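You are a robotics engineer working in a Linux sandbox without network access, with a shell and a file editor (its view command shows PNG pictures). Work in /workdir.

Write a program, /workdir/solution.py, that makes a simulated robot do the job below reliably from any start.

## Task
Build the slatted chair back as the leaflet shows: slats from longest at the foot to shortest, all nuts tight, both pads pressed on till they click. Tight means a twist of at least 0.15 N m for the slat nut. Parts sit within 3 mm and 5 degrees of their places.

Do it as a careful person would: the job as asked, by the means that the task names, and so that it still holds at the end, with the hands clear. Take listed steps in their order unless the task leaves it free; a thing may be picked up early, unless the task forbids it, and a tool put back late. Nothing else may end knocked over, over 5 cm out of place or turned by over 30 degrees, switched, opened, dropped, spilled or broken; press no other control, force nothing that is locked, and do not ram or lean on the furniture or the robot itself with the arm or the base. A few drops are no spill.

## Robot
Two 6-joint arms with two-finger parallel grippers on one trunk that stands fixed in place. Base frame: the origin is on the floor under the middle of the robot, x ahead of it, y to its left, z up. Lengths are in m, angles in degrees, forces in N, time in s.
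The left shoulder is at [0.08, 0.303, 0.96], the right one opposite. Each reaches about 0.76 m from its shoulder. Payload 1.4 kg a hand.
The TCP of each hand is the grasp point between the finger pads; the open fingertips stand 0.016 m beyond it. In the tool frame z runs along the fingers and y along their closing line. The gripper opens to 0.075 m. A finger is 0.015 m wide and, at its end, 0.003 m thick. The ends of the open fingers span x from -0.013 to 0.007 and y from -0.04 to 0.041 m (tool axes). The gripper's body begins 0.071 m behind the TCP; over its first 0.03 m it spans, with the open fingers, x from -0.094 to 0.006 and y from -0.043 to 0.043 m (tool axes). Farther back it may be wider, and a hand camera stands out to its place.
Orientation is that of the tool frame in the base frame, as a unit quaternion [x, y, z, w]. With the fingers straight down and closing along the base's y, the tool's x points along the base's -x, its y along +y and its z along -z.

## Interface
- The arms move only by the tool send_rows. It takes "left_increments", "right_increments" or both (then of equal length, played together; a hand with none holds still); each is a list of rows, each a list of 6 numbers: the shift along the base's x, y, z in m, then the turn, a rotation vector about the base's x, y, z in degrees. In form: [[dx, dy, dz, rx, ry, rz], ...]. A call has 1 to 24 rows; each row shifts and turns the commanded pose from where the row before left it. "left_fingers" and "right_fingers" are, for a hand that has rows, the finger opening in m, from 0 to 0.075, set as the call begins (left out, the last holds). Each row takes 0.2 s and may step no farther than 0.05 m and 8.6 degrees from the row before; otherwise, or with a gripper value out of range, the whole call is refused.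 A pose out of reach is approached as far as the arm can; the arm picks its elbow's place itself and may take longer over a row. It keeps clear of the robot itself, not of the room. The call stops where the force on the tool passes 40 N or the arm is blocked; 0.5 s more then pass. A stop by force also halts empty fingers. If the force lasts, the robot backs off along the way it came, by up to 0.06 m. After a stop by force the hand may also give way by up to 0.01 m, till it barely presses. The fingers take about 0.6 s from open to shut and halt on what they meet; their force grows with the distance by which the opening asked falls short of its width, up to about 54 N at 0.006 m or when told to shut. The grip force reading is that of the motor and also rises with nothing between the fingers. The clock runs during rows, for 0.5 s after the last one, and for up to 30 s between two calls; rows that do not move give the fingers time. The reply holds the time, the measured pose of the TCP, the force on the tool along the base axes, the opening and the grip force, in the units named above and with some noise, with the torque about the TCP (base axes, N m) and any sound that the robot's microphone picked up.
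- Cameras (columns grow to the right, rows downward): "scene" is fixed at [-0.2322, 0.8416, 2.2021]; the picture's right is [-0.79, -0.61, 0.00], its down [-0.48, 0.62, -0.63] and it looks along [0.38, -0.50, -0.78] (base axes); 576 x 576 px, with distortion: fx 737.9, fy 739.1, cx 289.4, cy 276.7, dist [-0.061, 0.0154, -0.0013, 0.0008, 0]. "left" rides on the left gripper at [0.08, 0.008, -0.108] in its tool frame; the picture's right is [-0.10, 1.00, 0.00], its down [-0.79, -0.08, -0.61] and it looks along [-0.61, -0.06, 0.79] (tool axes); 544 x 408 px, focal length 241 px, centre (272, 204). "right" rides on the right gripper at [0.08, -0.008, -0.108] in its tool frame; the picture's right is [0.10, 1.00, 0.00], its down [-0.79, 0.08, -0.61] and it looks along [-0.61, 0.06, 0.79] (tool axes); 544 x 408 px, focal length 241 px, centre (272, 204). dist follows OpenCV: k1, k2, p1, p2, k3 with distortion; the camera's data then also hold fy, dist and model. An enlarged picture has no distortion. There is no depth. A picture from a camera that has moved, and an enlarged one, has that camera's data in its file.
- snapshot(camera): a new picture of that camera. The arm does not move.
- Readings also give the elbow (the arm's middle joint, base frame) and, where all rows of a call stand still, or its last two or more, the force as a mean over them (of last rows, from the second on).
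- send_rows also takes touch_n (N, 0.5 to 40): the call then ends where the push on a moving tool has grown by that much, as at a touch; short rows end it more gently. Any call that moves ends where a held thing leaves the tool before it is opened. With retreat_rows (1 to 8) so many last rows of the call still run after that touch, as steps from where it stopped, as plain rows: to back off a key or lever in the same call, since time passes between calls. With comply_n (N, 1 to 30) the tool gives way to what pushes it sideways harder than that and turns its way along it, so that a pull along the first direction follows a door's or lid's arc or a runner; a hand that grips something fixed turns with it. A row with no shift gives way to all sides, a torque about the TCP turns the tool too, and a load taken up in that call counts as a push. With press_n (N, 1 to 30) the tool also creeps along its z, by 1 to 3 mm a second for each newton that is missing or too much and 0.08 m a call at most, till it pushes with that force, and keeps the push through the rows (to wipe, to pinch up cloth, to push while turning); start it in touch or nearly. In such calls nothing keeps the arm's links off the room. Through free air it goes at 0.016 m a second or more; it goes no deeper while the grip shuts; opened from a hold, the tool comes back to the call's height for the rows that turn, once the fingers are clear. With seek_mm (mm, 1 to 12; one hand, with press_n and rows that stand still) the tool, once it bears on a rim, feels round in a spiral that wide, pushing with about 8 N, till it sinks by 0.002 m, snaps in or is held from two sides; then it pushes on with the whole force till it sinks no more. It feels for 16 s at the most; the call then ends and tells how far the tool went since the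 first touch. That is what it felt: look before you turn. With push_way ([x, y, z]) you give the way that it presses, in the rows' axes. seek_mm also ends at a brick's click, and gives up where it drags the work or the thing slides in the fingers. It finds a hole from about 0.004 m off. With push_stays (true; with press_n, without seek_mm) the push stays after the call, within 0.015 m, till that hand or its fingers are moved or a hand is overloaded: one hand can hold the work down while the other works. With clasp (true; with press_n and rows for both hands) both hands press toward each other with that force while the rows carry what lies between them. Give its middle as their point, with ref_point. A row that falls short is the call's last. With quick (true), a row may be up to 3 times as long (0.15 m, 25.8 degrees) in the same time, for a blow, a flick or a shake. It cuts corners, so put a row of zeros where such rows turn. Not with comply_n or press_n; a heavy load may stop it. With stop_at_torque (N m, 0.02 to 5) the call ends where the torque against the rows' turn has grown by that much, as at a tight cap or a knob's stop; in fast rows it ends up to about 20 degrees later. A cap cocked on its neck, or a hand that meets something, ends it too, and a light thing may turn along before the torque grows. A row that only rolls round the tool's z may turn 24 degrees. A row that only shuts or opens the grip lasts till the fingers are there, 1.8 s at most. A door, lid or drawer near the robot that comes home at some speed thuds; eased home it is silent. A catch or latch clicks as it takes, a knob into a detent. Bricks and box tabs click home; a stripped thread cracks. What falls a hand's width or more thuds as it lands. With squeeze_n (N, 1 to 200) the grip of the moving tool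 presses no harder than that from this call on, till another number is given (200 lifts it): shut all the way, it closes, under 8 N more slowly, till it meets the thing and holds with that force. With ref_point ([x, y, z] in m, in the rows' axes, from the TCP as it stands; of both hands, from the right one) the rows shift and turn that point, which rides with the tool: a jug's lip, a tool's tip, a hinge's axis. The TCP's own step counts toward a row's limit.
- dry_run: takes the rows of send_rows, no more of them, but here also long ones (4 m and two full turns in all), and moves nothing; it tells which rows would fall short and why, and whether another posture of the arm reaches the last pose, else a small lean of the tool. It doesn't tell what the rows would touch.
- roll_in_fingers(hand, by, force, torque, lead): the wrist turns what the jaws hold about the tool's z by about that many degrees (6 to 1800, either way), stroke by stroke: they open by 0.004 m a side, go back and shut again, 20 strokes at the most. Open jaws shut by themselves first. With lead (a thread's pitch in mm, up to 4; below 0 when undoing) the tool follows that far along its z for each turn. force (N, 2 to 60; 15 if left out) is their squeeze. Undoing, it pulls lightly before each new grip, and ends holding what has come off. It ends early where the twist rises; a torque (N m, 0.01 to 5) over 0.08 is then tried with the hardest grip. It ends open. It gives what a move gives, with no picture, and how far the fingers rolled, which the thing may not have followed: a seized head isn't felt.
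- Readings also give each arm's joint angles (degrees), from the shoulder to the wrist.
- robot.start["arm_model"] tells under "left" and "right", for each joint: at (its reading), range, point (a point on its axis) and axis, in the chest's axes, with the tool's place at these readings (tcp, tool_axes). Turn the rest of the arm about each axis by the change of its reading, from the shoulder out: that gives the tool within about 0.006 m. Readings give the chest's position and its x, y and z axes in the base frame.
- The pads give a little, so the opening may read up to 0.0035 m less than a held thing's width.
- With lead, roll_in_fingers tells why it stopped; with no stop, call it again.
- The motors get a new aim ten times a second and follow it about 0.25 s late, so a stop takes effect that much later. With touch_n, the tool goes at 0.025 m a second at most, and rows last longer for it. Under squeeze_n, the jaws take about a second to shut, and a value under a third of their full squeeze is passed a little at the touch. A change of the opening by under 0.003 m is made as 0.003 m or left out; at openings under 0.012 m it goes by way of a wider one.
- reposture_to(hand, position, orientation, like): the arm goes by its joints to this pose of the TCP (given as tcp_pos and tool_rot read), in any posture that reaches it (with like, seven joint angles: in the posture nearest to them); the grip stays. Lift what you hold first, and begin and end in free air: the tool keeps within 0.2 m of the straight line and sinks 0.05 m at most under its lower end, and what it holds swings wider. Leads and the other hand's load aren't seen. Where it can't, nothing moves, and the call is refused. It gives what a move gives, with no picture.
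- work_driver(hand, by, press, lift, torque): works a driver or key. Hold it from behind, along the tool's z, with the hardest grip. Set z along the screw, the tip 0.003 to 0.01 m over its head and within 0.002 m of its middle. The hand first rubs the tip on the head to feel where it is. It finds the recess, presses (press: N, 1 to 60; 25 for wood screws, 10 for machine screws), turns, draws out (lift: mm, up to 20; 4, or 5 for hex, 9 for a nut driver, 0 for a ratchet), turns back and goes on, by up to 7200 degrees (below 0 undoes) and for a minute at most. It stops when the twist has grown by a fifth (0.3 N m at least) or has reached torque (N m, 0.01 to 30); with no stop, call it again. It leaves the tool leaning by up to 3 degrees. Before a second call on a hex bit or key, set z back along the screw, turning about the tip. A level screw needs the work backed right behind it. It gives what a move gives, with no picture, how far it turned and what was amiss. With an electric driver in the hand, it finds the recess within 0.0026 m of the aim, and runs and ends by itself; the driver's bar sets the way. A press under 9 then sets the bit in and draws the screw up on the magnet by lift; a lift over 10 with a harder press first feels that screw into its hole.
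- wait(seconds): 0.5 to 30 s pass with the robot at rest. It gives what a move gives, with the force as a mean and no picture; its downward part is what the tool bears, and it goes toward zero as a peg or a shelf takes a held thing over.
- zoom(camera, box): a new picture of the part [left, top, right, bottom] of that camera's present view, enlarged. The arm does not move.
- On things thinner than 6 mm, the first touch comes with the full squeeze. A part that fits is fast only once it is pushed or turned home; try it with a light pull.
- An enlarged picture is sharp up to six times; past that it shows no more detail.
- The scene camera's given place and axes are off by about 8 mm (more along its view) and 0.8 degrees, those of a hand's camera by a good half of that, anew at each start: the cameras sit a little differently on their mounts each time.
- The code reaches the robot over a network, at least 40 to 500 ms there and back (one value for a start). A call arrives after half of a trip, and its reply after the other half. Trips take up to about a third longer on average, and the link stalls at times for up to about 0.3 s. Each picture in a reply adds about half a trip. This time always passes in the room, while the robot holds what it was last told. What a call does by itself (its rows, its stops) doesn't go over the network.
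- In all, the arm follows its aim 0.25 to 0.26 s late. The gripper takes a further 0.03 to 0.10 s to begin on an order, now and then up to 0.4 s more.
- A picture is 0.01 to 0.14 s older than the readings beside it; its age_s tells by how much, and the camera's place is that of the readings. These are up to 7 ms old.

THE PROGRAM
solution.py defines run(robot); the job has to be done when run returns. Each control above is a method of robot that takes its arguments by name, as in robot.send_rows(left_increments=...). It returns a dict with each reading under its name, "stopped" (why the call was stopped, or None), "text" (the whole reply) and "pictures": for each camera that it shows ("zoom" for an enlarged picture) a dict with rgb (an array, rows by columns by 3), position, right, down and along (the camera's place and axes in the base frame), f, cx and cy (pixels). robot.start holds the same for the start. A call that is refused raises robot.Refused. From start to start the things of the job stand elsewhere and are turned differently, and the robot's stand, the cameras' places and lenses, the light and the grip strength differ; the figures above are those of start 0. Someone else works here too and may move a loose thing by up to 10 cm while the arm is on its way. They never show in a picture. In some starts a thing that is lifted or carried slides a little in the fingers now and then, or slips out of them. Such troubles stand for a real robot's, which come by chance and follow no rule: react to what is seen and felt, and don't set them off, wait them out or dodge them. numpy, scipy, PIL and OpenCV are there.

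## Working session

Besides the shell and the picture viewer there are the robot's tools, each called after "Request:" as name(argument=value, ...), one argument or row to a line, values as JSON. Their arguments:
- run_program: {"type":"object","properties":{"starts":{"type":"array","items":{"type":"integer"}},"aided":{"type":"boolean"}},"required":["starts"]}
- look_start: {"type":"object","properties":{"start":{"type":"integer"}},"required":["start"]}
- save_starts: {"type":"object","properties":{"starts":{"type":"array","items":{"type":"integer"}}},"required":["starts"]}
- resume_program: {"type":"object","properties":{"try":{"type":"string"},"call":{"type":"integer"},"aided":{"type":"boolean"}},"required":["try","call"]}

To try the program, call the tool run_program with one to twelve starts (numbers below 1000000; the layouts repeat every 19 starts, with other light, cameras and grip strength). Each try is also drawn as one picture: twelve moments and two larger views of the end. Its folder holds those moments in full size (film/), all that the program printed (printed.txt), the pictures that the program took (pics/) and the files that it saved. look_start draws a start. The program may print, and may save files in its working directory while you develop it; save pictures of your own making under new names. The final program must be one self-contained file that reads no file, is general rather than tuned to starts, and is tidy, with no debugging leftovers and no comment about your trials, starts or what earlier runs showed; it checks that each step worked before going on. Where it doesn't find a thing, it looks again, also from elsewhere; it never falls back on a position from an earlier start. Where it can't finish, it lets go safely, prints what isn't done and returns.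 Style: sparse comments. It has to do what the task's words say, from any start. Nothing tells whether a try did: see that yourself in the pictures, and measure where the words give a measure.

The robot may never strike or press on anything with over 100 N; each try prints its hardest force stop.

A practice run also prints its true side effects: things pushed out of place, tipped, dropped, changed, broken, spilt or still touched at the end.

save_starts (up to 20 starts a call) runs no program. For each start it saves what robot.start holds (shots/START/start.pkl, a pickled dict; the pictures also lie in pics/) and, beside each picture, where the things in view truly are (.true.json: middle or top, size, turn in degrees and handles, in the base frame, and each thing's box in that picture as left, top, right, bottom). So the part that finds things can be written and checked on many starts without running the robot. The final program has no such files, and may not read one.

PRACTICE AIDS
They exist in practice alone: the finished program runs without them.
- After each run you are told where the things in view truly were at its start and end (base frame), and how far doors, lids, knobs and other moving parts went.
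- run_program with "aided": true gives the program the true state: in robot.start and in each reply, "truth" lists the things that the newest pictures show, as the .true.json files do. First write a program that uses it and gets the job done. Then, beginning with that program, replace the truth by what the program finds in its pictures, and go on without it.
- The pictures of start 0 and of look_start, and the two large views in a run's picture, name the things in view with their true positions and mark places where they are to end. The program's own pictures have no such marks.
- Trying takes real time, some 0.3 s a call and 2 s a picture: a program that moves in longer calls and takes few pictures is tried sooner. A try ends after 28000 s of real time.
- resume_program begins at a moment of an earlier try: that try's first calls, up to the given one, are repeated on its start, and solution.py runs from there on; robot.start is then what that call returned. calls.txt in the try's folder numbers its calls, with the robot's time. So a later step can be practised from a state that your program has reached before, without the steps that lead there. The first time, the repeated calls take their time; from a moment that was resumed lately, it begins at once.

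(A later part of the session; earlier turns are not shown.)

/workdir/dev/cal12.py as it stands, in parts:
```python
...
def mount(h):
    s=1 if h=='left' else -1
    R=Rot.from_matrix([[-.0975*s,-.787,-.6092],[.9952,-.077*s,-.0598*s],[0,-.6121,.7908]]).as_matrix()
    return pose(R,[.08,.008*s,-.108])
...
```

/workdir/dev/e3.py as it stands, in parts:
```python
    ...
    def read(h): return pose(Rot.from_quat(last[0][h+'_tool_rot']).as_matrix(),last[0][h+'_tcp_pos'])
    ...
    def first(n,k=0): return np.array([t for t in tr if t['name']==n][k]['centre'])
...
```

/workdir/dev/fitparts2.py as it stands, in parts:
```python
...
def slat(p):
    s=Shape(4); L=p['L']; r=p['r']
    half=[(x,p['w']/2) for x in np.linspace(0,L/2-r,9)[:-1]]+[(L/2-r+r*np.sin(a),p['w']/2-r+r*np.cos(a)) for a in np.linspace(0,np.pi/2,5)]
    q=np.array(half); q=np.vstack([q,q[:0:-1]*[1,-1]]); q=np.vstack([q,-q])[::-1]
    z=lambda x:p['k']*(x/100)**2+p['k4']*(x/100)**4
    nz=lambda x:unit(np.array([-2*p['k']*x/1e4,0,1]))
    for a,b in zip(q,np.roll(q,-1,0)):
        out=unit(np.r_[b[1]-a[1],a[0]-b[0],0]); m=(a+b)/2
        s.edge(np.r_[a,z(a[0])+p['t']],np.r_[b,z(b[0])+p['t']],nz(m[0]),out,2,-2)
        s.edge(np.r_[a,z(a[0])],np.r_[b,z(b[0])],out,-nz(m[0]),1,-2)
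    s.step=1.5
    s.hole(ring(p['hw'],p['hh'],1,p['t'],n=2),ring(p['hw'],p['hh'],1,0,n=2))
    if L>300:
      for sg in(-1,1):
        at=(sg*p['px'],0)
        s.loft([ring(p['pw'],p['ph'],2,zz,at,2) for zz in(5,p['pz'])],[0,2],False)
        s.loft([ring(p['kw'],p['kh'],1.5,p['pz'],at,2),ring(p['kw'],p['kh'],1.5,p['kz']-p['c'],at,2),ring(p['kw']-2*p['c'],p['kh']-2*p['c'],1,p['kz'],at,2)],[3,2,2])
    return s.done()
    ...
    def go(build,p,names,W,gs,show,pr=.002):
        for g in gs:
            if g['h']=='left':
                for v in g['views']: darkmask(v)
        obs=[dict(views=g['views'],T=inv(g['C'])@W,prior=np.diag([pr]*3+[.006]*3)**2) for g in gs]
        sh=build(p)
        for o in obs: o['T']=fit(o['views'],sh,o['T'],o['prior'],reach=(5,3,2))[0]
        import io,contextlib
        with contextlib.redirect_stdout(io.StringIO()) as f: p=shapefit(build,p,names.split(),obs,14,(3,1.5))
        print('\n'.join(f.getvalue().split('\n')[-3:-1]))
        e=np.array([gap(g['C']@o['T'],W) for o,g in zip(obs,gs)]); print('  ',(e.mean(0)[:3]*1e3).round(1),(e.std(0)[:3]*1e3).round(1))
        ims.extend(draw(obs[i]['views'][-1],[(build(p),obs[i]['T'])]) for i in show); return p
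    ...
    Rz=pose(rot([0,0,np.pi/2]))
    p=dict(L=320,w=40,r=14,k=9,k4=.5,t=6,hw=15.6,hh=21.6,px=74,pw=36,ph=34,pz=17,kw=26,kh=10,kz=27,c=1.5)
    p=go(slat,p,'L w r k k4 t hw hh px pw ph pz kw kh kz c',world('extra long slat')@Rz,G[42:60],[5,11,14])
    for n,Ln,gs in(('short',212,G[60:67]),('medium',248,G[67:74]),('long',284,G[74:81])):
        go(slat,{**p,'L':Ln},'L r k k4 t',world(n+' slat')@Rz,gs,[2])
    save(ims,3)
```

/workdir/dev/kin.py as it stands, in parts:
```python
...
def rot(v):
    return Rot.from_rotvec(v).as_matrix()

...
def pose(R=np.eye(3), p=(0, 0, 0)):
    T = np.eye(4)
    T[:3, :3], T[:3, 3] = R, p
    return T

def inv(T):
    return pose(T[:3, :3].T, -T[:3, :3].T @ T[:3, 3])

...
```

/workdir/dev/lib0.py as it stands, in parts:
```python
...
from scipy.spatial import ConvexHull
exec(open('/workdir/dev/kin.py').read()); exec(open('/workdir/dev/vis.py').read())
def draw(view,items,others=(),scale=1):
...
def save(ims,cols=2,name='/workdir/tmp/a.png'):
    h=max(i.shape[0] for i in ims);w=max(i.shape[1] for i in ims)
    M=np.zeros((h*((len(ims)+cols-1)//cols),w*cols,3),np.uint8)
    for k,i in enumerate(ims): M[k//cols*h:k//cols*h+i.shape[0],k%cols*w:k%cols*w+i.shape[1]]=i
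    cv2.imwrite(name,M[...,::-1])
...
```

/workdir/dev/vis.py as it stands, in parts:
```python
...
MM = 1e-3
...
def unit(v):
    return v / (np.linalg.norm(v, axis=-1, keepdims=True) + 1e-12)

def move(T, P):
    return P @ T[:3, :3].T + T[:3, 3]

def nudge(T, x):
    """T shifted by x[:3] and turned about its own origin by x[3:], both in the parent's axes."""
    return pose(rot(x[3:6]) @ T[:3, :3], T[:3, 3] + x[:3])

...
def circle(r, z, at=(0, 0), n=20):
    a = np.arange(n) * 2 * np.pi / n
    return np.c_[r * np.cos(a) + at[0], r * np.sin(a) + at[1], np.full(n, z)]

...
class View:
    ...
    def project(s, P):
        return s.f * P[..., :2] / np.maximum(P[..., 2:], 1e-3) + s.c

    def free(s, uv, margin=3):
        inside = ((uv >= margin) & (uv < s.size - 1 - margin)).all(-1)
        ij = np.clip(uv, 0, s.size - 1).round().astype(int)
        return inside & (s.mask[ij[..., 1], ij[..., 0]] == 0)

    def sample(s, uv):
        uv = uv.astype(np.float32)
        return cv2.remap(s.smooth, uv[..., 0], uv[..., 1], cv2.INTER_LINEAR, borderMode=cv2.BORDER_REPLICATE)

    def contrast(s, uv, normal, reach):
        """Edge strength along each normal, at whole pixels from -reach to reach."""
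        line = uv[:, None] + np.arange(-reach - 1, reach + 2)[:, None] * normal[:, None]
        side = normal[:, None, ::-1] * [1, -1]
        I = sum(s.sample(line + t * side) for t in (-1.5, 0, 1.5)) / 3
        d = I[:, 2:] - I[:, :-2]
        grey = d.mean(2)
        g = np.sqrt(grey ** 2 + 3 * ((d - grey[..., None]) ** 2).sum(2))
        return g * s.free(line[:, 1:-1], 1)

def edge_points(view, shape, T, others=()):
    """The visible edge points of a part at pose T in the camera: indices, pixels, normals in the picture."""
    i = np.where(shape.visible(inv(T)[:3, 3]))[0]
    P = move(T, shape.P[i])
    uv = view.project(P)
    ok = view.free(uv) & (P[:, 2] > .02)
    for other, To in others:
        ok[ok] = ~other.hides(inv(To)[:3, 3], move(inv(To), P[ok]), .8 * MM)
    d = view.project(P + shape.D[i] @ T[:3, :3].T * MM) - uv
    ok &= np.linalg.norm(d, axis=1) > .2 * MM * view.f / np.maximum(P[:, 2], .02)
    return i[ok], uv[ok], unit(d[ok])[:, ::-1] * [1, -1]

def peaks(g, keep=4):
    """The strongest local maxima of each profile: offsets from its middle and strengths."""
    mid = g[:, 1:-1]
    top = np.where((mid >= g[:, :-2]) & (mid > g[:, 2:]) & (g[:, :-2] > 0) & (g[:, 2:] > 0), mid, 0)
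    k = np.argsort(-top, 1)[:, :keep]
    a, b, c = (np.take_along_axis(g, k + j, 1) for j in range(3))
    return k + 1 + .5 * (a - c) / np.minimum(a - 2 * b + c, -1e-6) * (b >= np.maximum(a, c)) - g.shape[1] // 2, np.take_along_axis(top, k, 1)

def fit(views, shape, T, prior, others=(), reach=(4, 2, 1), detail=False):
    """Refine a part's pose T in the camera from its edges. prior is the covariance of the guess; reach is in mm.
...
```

View /workdir/tmp/a.png

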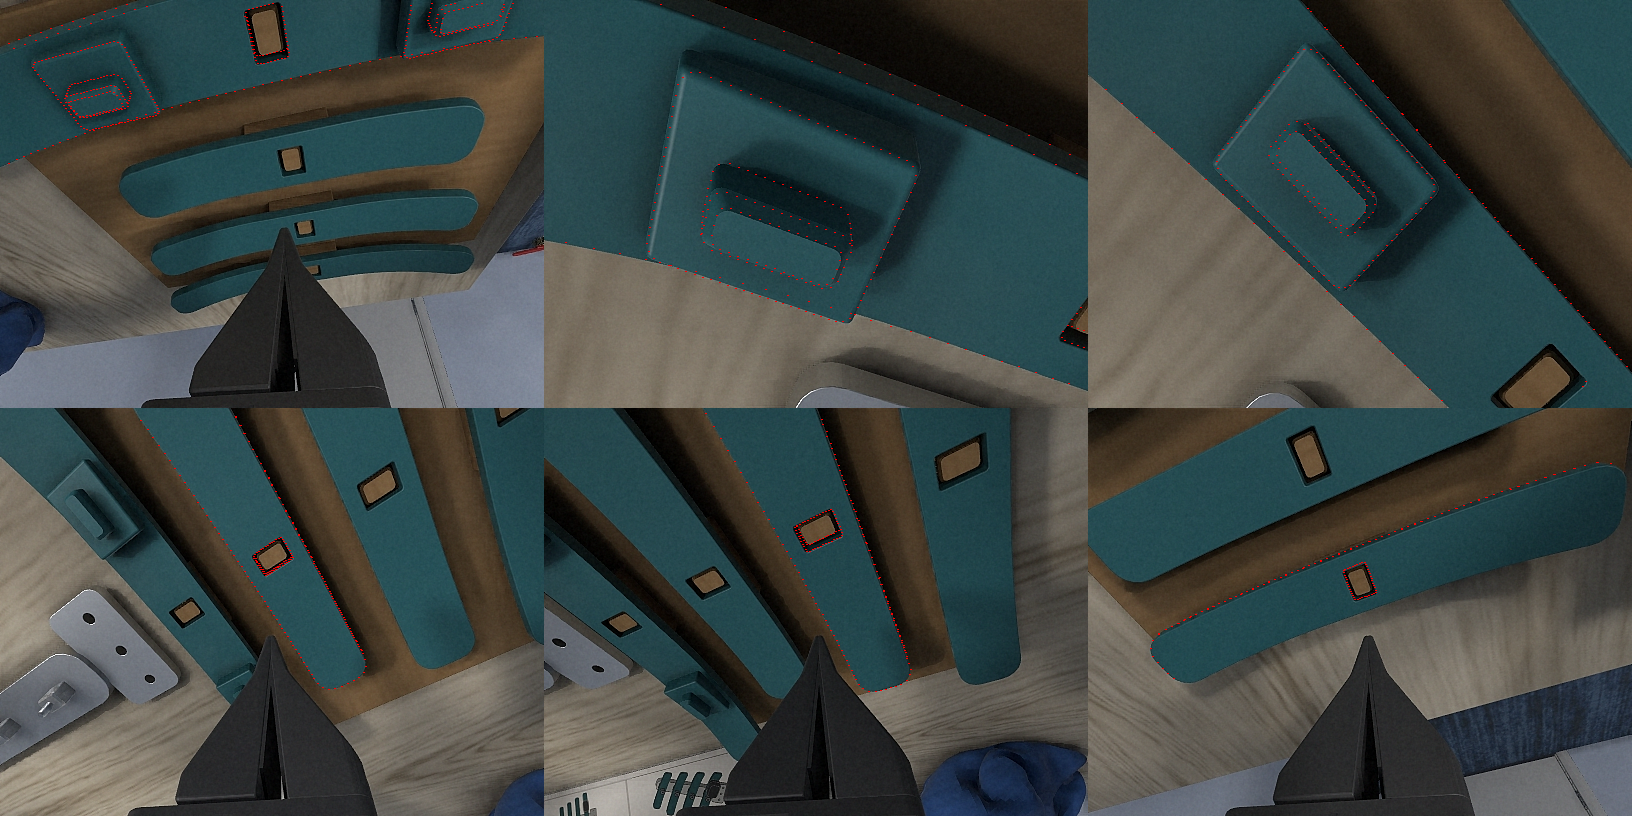

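```bash
cd /workdir; cat >> dev/vis.py <<'EOF'

def search(view, shape, poses, others=(), reach=10):
    """Slide each guess across the picture by up to reach mm; returns (score, pose) pairs, best first."""
    out = []
    for T in poses:
        i, uv, normal = edge_points(view, shape, T, others)
        if len(i) < 12:
            continue
        depth = np.median(move(T, shape.P[i])[:, 2])
        pick = np.linspace(0, len(i) - 1, min(len(i), 220)).astype(int)
        uv, normal = uv[pick], normal[pick]
        pitch = max(1., .5 * MM * view.f / depth)
        span = int(reach * MM * view.f / depth / pitch) + 1
        shifts = np.mgrid[-span:span + 1, -span:span + 1].reshape(2, -1).T * pitch
        hit = view.edge_score(uv + shifts[:, None], normal, pitch).mean(1)
        k = np.argmax(hit)
        out.append((hit[k], nudge(T, np.r_[shifts[k] * depth / view.f, 0, 0, 0, 0])))
    return sorted(out, key=lambda e: -e[0])
EOF
python3 - <<'EOF'
s=open('/workdir/dev/vis.py').read()
s=s.replace('''def edge_points(''','''    def edge_score(s, uv, normal, pitch):
        step = max(1.2, pitch) * normal
        d = s.sample(uv + step) - s.sample(uv - step)
        grey = d.mean(2)
        g = grey ** 2 + 3 * ((d - grey[..., None]) ** 2).sum(2)
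        return np.where(s.free(uv, 1), g / (g + .6 ** 2), .15)

def edge_points(''',1).replace("1:-1], 1)\n\n\n","1:-1], 1)\n\n")
open('/workdir/dev/vis.py','w').write(s)
s=open('/workdir/dev/fitparts2.py').read()
s=s.replace("z=lambda x:p['k']*(x/100)**2+p['k4']*(x/100)**4","z=lambda x:p['k']*(max(abs(x)-p['k4'],0)/100)**2").replace("-2*p['k']*x/1e4","-2*p['k']*np.sign(x)*max(abs(x)-p['k4'],0)/1e4").replace('k=9,k4=.5,t=6','k=13,k4=19,t=7').replace("hw=15.6,hh=21.6,px=74,pw=36,ph=34,pz=17,kw=26,kh=10,kz=27","hw=15,hh=21,px=75,pw=39.5,ph=32,pz=19,kw=24,kh=10,kz=29")
s=s.replace("o['T']=fit(o['views'],sh,o['T'],o['prior'],reach=(5,3,2))[0]","o['T']=fit(o['views'],sh,search(o['views'][-1],sh,[o['T']])[0][1],o['prior'],reach=(3,2))[0]")
open('/workdir/dev/fitparts2.py','w').write(s)
EOF
python3 dev/fitparts2.py
cat > dev/fitfinger.py <<'EOF'
from fitparts import *
from scipy.optimize import least_squares
# silhouette of two convex pieces per finger
def pieces(p,w,s):
    def sec(z,x0,x1,yi,yo): return [[x,s*(w/2+y),z] for x in(x0,x1) for y in(yi,yo)]
    A=sec(16,p[0],p[1],0,p[2]); B=sec(p[3],p[4],p[5],0,p[6]); C=sec(-45,p[7],p[8],p[9],p[10])
    return [np.array(A+B)*MM,np.array(B+C)*MM]
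def dist(v,T,p,w,uv):
    d=[]
    for s in(-1,1):
        for P in pieces(p,w,s):
            eq=ConvexHull(v.project(move(T,P))).equations; d.append((uv@eq[:,:2].T+eq[:,2]).max(1))
    return np.min(d,0)
def outline(v):
    g=cv2.GaussianBlur(v.rgb.astype(np.float32),(0,0),.7).mean(2); m=(g<85).astype(np.uint8)
    n,lab=cv2.connectedComponents(m); m=np.isin(lab,[l for l in np.unique(lab[-1]) if l>0]).astype(np.uint8)
    out=[]
    gx,gy=cv2.Sobel(g,-1,1,0),cv2.Sobel(g,-1,0,1)
    for c in cv2.findContours(m,cv2.RETR_EXTERNAL,cv2.CHAIN_APPROX_NONE)[0]:
        c=c[:,0]; c=c[(c.min(1)>5)&(c[:,0]<538)&(c[:,1]<330)]
        if not len(c): continue
        n=unit(np.c_[gx[c[:,1],c[:,0]],gy[c[:,1],c[:,0]]]); o,st=peaks(v.contrast(c.astype(float),n,3),1)
        out.append((c+o*n)[st[:,0]>1.2])
    return np.vstack(out)[::3]
D=[(g['h'],g['views'][1],g['read'][g['h']+'_gripper_width']*1e3,outline(g['views'][1])) for g in G[:6]+G[36:42]]
print([d[2] for d in D])
def Tc(h,x): return inv(mount(h)@pose(rot(X['4_12',h][9:12]),x*MM))
p0=np.array([-3,3,1.5,-8,-13,5,5,-50,6,3,25.])
def res(x): return np.r_[np.concatenate([dist(v,Tc(h,x[11:14] if h=='left' else x[14:17]),x[:11],w,uv) for h,v,w,uv in D]),(x[:11]-p0)*.1,(x[0]+x[1])*10,(x[11:]-np.r_[X['4_12','left'][6:9],X['4_12','right'][6:9]]*1e3)*.1]
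s=least_squares(res,np.r_[p0,0,2,0,0,-2,0],loss='soft_l1',f_scale=1); print(s.x.round(2),np.median(abs(s.fun)),np.percentile(abs(s.fun),95))
ims=[]
for h,v,w,uv in D[::2]:
    im=v.rgb.copy()
    for sg in(-1,1):
        for P in pieces(s.x,w,sg): cv2.polylines(im,[cv2.convexHull(v.project(move(Tc(h,s.x[11:14] if h=='left' else s.x[14:17]),P)).round().astype(np.int32))],True,(255,0,0))
    ims.append(im)
save(ims,3)
EOF
python3 dev/fitfinger.py
```

```text
18 0.77 {'L': 325.88, 'w': 40.74, 'r': 12.83, 'k': 14.95, 'k4': 32.71, 't': 6.72, 'hw': 15.22, 'hh': 21.28, 'px': 76.27, 'pw': 39.91, 'ph': 32.23, 'pz': 18.61, 'kw': 24.24, 'kh': 10.23, 'kz': 28.47, 'c': 1.48}
sd {'L': 0.74, 'w': 0.09, 'r': 0.23, 'k': 0.25, 'k4': 0.83, 't': 0.08, 'hw': 0.05, 'hh': 0.07, 'px': 0.16, 'pw': 0.09, 'ph': 0.07, 'pz': 0.09, 'kw': 0.06, 'kh': 0.03, 'kz': 0.1, 'c': 0.02}
   [-0.  -0.6 -0.9] [0.9 1.  0.7]
7 0.843 {'L': 215.29, 'r': 13.13, 'k': 19.06, 'k4': 33.34, 't': 4.62}
sd {'L': 0.61, 'r': 0.3, 'k': 2.14, 'k4': 3.15, 't': 0.23}
   [ 0.   0.1 -0.5] [1.  1.  0.7]
7 0.839 {'L': 253.19, 'r': 13.09, 'k': 14.66, 'k4': 30.95, 't': 7.49}
sd {'L': 0.56, 'r': 0.3, 'k': 1.01, 'k4': 2.52, 't': 0.16}
   [ 0.2 -0.2 -3. ] [0.6 1.  0.7]
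7 0.839 {'L': 283.0, 'r': 13.62, 'k': 22.25, 'k4': 40.14, 't': 0.8}
sd {'L': 0.61, 'r': 0.28, 'k': 1.14, 'k4': 2.07, 't': 0.25}
   [-0.1  0.1  2.8] [0.5 1.3 2.8]
[74.89999999999999, 55.1, 40.0, 26.0, 12.0, 0.0, 74.89999999999999, 55.1, 40.0, 26.0, 12.0, 0.0]
[ -6.     6.     2.73 -12.38 -27.31   7.34   6.85 -61.24   5.17   5.54  22.36  -0.29   3.83   3.28  -0.88  -1.87   3.65] 0.808316183456725 6.746052852290175
```

View /workdir/tmp/a.png

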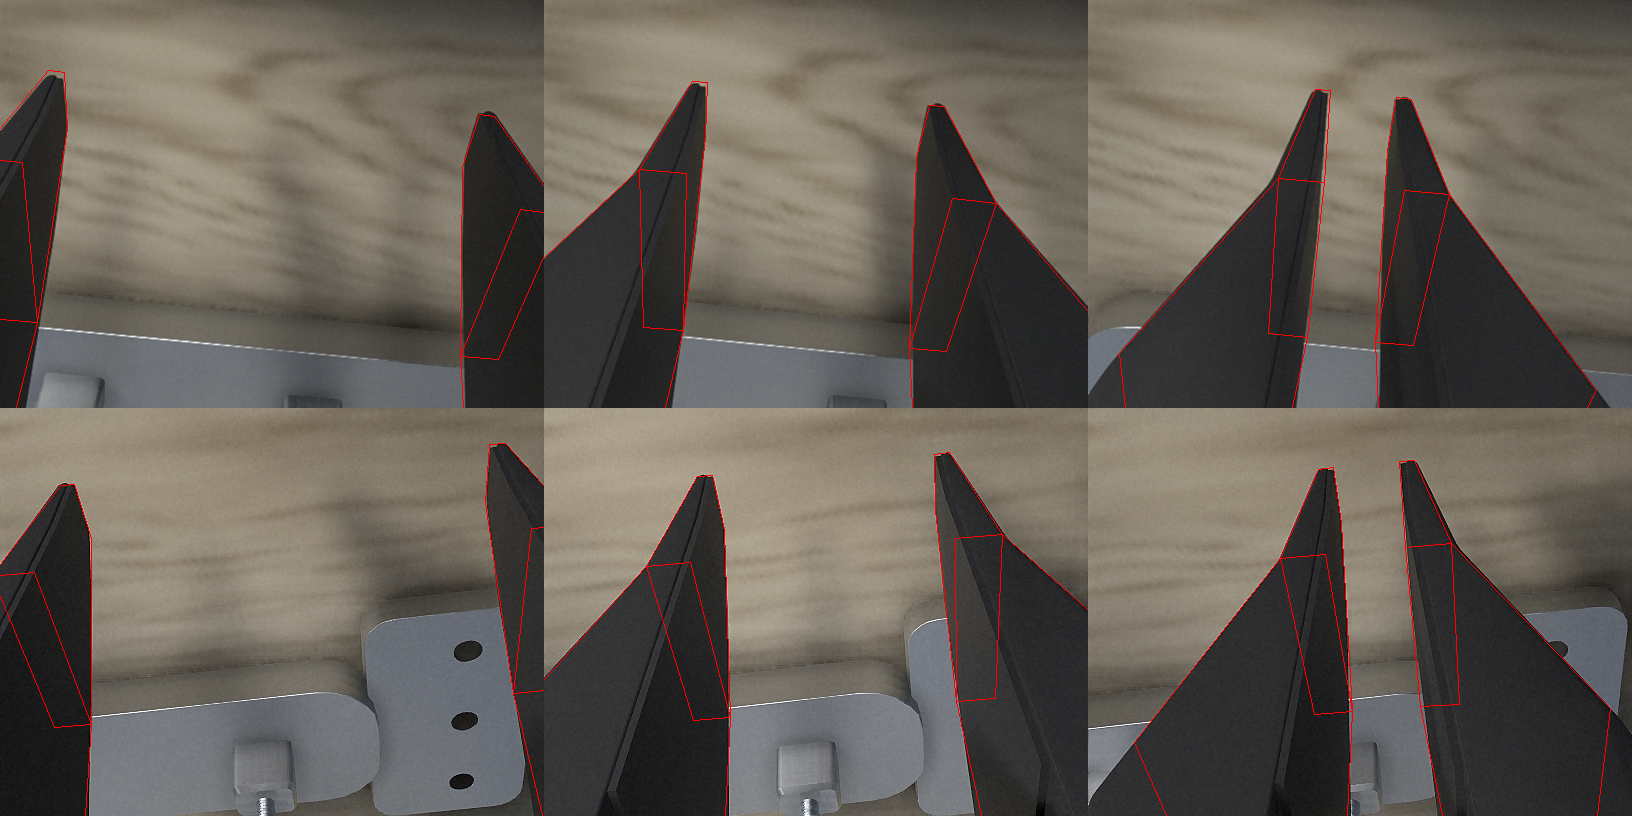

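```bash
cd /workdir; python3 - <<'EOF'
s=open('/workdir/dev/fitparts2.py').read()
s=s.replace("'L w r k k4 t hw","'w r k k4 t hw").replace("'L r k k4 t'","'r k k4'").replace("k=13,k4=19,t=7","k=15,k4=31,t=6.6")
open('/workdir/dev/fitparts2.py','w').write(s)
s=open('/workdir/dev/fitfinger.py').read()
s=s.replace("def Tc(h,x): return inv(mount(h)@pose(rot(X['4_12',h][9:12]),x*MM))","def Tc(h,x): return inv(mount(h)@pose(rot(np.radians(x[3:])),x[:3]*MM))")
s=s.replace("x[11:14]","x[11:17]").replace("x[14:17]","x[17:23]").replace("(x[11:]-np.r_[X['4_12','left'][6:9],X['4_12','right'][6:9]]*1e3)*.1","x[11:]*.1,(x[14:17]+x[20:23])*3").replace("np.r_[p0,0,2,0,0,-2,0]","np.r_[p0,0,2,0,0,0,0,0,-2,0,0,0,0,0,0]").replace("x[:11],w,uv)","x[:11],w*(1+x[23]/100)+x[24],uv)").replace("pieces(s.x,w,sg)","pieces(s.x,w*(1+s.x[23]/100)+s.x[24],sg)").replace("(x[0]+x[1])*10","(x[0]+x[1])*10,x[23]*30,x[24]*30")
open('/workdir/dev/fitfinger.py','w').write(s)
EOF
python3 dev/fitparts2.py; python3 dev/fitfinger.py
```

```text
18 0.771 {'w': 40.01, 'r': 12.58, 'k': 15.34, 'k4': 32.39, 't': 6.58, 'hw': 14.96, 'hh': 20.88, 'px': 74.93, 'pw': 39.21, 'ph': 31.66, 'pz': 18.27, 'kw': 23.82, 'kh': 10.04, 'kz': 27.98, 'c': 1.46}
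sd {'w': 0.04, 'r': 0.22, 'k': 0.26, 'k4': 0.86, 't': 0.08, 'hw': 0.05, 'hh': 0.05, 'px': 0.06, 'pw': 0.04, 'ph': 0.04, 'pz': 0.08, 'kw': 0.04, 'kh': 0.03, 'kz': 0.1, 'c': 0.02}
   [-0.9 -0.3  2.4] [0.8 1.4 0.5]
7 0.847 {'r': 13.05, 'k': 16.1, 'k4': 26.53}
sd {'r': 0.3, 'k': 1.33, 'k4': 3.17}
   [-0.6  0.1  1.1] [0.8 0.8 0.6]
7 0.839 {'r': 12.83, 'k': 15.27, 'k4': 30.63}
sd {'r': 0.28, 'k': 0.79, 'k4': 2.22}
   [-0.5  0.   1.8] [0.4 0.8 0.6]
7 0.825 {'r': 13.93, 'k': 18.7, 'k4': 29.54}
sd {'r': 0.27, 'k': 0.77, 'k4': 2.25}
   [-0.2  0.5 -1.8] [1.  1.3 1.2]
[74.89999999999999, 55.1, 40.0, 26.0, 12.0, 0.0, 74.89999999999999, 55.1, 40.0, 26.0, 12.0, 0.0]
[ -6.11   6.08   2.66 -11.94 -24.74   8.8    6.84 -53.33   9.7    4.84  21.52  -2.04  -4.24   3.99  -3.32  -0.01   0.34   2.27  -9.42   4.64  -2.69  -0.74  -0.25  -1.14
   0.12] 0.5425495833170828 5.307664655727194
```

```bash
cd /workdir; sed -i 's/(x\[14:17\]+x\[20:23\])\*3/(x[14:17]+x[20:23])*300,(x[11:14]+x[17:20])*3/; s/,x\[23\]\*30,x\[24\]\*30/,x[23]*300,x[24]*30/; s/c\[:,1\]<330/c[:,1]<290/' dev/fitfinger.py; cat >> dev/fitfinger.py <<'EOF'
x=s.x; ims=[]
for h,v,w,uv in D:
    r=dist(v,Tc(h,x[11:17] if h=='left' else x[17:23]),x[:11],w*(1+x[23]/100)+x[24],uv); im=v.rgb[:300].copy()
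    for p,e in zip(uv,r): cv2.circle(im,tuple(p.round().astype(int).tolist()),2,(255,0,0) if e>1.5 else (0,0,255) if e<-1.5 else (0,255,0),-1)
    ims.append(im); print(h,w,np.percentile(r,[10,50,90]).round(1))
save(ims,3)
EOF
python3 dev/fitfinger.py
```

```text
[74.89999999999999, 55.1, 40.0, 26.0, 12.0, 0.0, 74.89999999999999, 55.1, 40.0, 26.0, 12.0, 0.0]
[ -6.04   6.09   2.74 -14.4  -29.23   8.14   6.92 -50.    11.11   3.    17.9   -3.26   3.2    2.64  -0.4    0.47   0.16   1.65  -1.7    3.03   0.4   -0.48  -0.16   0.
   0.14] 0.5689803918236294 4.61226035323349
right 74.89999999999999 [-1.  -0.1  0.7]
right 55.1 [-1.  -0.   0.7]
right 40.0 [-0.9  0.1  0.5]
right 26.0 [-0.5  0.3  1.4]
right 12.0 [-0.5  0.3  3.3]
right 0.0 [-5.1 -3.5 -1.5]
left 74.89999999999999 [-1.7 -0.1 46.4]
left 55.1 [-1.3 -0.2  1.1]
left 40.0 [-1.4 -0.   0.6]
left 26.0 [-1.1  0.2  1.9]
left 12.0 [-1.1  0.4  3.1]
left 0.0 [-5.4 -3.2 -1.3]
```

View /workdir/tmp/a.png

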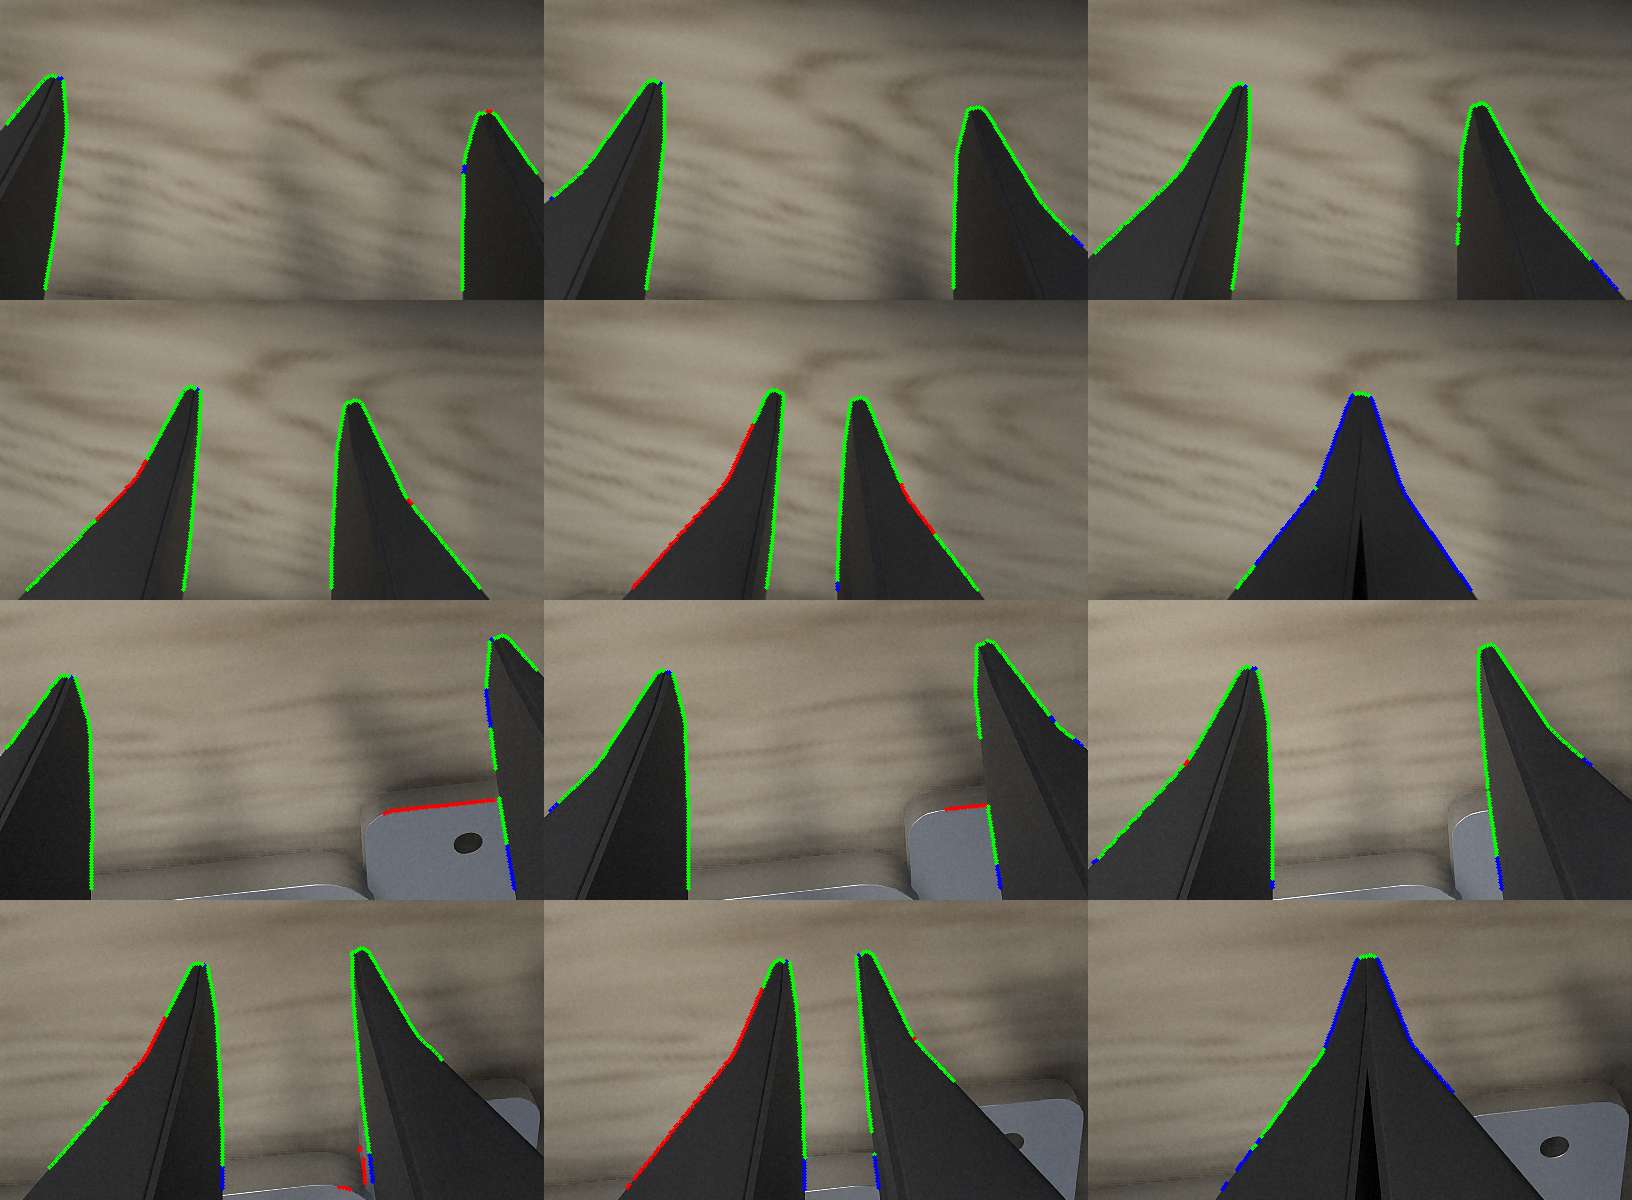

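```bash
cd /workdir; ls; ls dev runs 2>/dev/null; cat dev/rec.py dev/util.py dev/kin.py
```

```text
dev
pics
runs
shots
solution.py
start0
tmp
dev:
cal12.py
e1.py
e2.py
e3.py
errfit.py
errfit2.py
errfit3.py
fitfinger.py
fitparts.py
fitparts2.py
fitspine.py
kin.py
lib0.py
rec.py
sfm.py
util.py
vis.py

runs:
002_start0
003_start0
004_start0
004_start12
005_start12
import pickle, time as _time
class Rec:
    """development recorder: logs every call"""
    def __init__(s, robot):
        s._r=robot; s.start=robot.start; s.Refused=robot.Refused; s.log=[('start',{},robot.start)]; s.n=0
        s._f=open('log.pkl','wb'); pickle.dump(s.log[0],s._f)
    def __getattr__(s,name):
        fn=getattr(s._r,name)
        def call(**k):
            r=fn(**k); s.n+=1
            pickle.dump((name,k,r),s._f); s._f.flush()
            return r
        return call
import pickle,glob,numpy as np
def rundir(n):
    if isinstance(n,str): 
        a,b=n.split('_'); return f'/workdir/runs/{int(a):03d}_start{b}'
    return sorted(glob.glob(f'/workdir/runs/{int(n):03d}_*'))[0]
def load(n):
    f=open(rundir(n)+'/log.pkl','rb'); L=[]
    while True:
        try: L.append(pickle.load(f))
        except Exception: break
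    return L
np.set_printoptions(precision=4,suppress=True,linewidth=170)
import numpy as np
from scipy.spatial.transform import Rotation as Rot

def rot(v):
    return Rot.from_rotvec(v).as_matrix()

def rotvec(R):
    return Rot.from_matrix(R).as_rotvec()

def pose(R=np.eye(3), p=(0, 0, 0)):
    T = np.eye(4)
    T[:3, :3], T[:3, 3] = R, p
    return T

def inv(T):
    return pose(T[:3, :3].T, -T[:3, :3].T @ T[:3, 3])

def down(yaw=0, tilt=0):
    return rot([0, 0, np.radians(yaw)]) @ rot([0, np.radians(180 - tilt), 0])

class Chain:
    def __init__(s, start, hand):
        m = start['arm_model'][hand]
        used = [j for j in range(7) if np.any(m['axis'][j])]
        s.used = used
        s.at = np.radians(m['at'])[used]
        s.lo, s.hi = np.radians(m['range'])[used].T
        s.point = np.array(m['point'])[used] + np.round(start['chest position'], 3)
        s.axis = np.array(m['axis'])[used]
        s.axis /= np.linalg.norm(s.axis, axis=1)[:, None]
        s.tool = pose(Rot.from_matrix(np.array(m['tool_axes']).T).as_matrix(), np.array(m['tcp']) + np.round(start['chest position'], 3))
    def fk(s, q, full=False):
        R, t, P, A = np.eye(3), np.zeros(3), [], []
        for p, a, Rj in zip(s.point, s.axis, rot(s.axis * (q - s.at)[:, None])):
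            P.append(R @ p + t); A.append(R @ a)
            t, R = R @ (p - Rj @ p) + t, R @ Rj
        T = pose(R, t) @ s.tool
        if not full: return T
        P, A = np.array(P), np.array(A)
        return T, np.vstack([np.cross(A, T[:3, 3] - P).T, A.T]), P, A
    def ik(s, T, q):
        q = np.array(q, float)
        for _ in range(60):
            F, J, _, _ = s.fk(q, True)
            e = np.r_[T[:3, 3] - F[:3, 3], rotvec(T[:3, :3] @ F[:3, :3].T)]
            if np.abs(e).max() < 1e-6: return q, True
            d = J.T @ np.linalg.solve(J @ J.T + 1e-6 * np.eye(6), e)
            q = np.clip(q + d * min(1, 0.3 / np.abs(d).max()), s.lo, s.hi)
        return q, False
```

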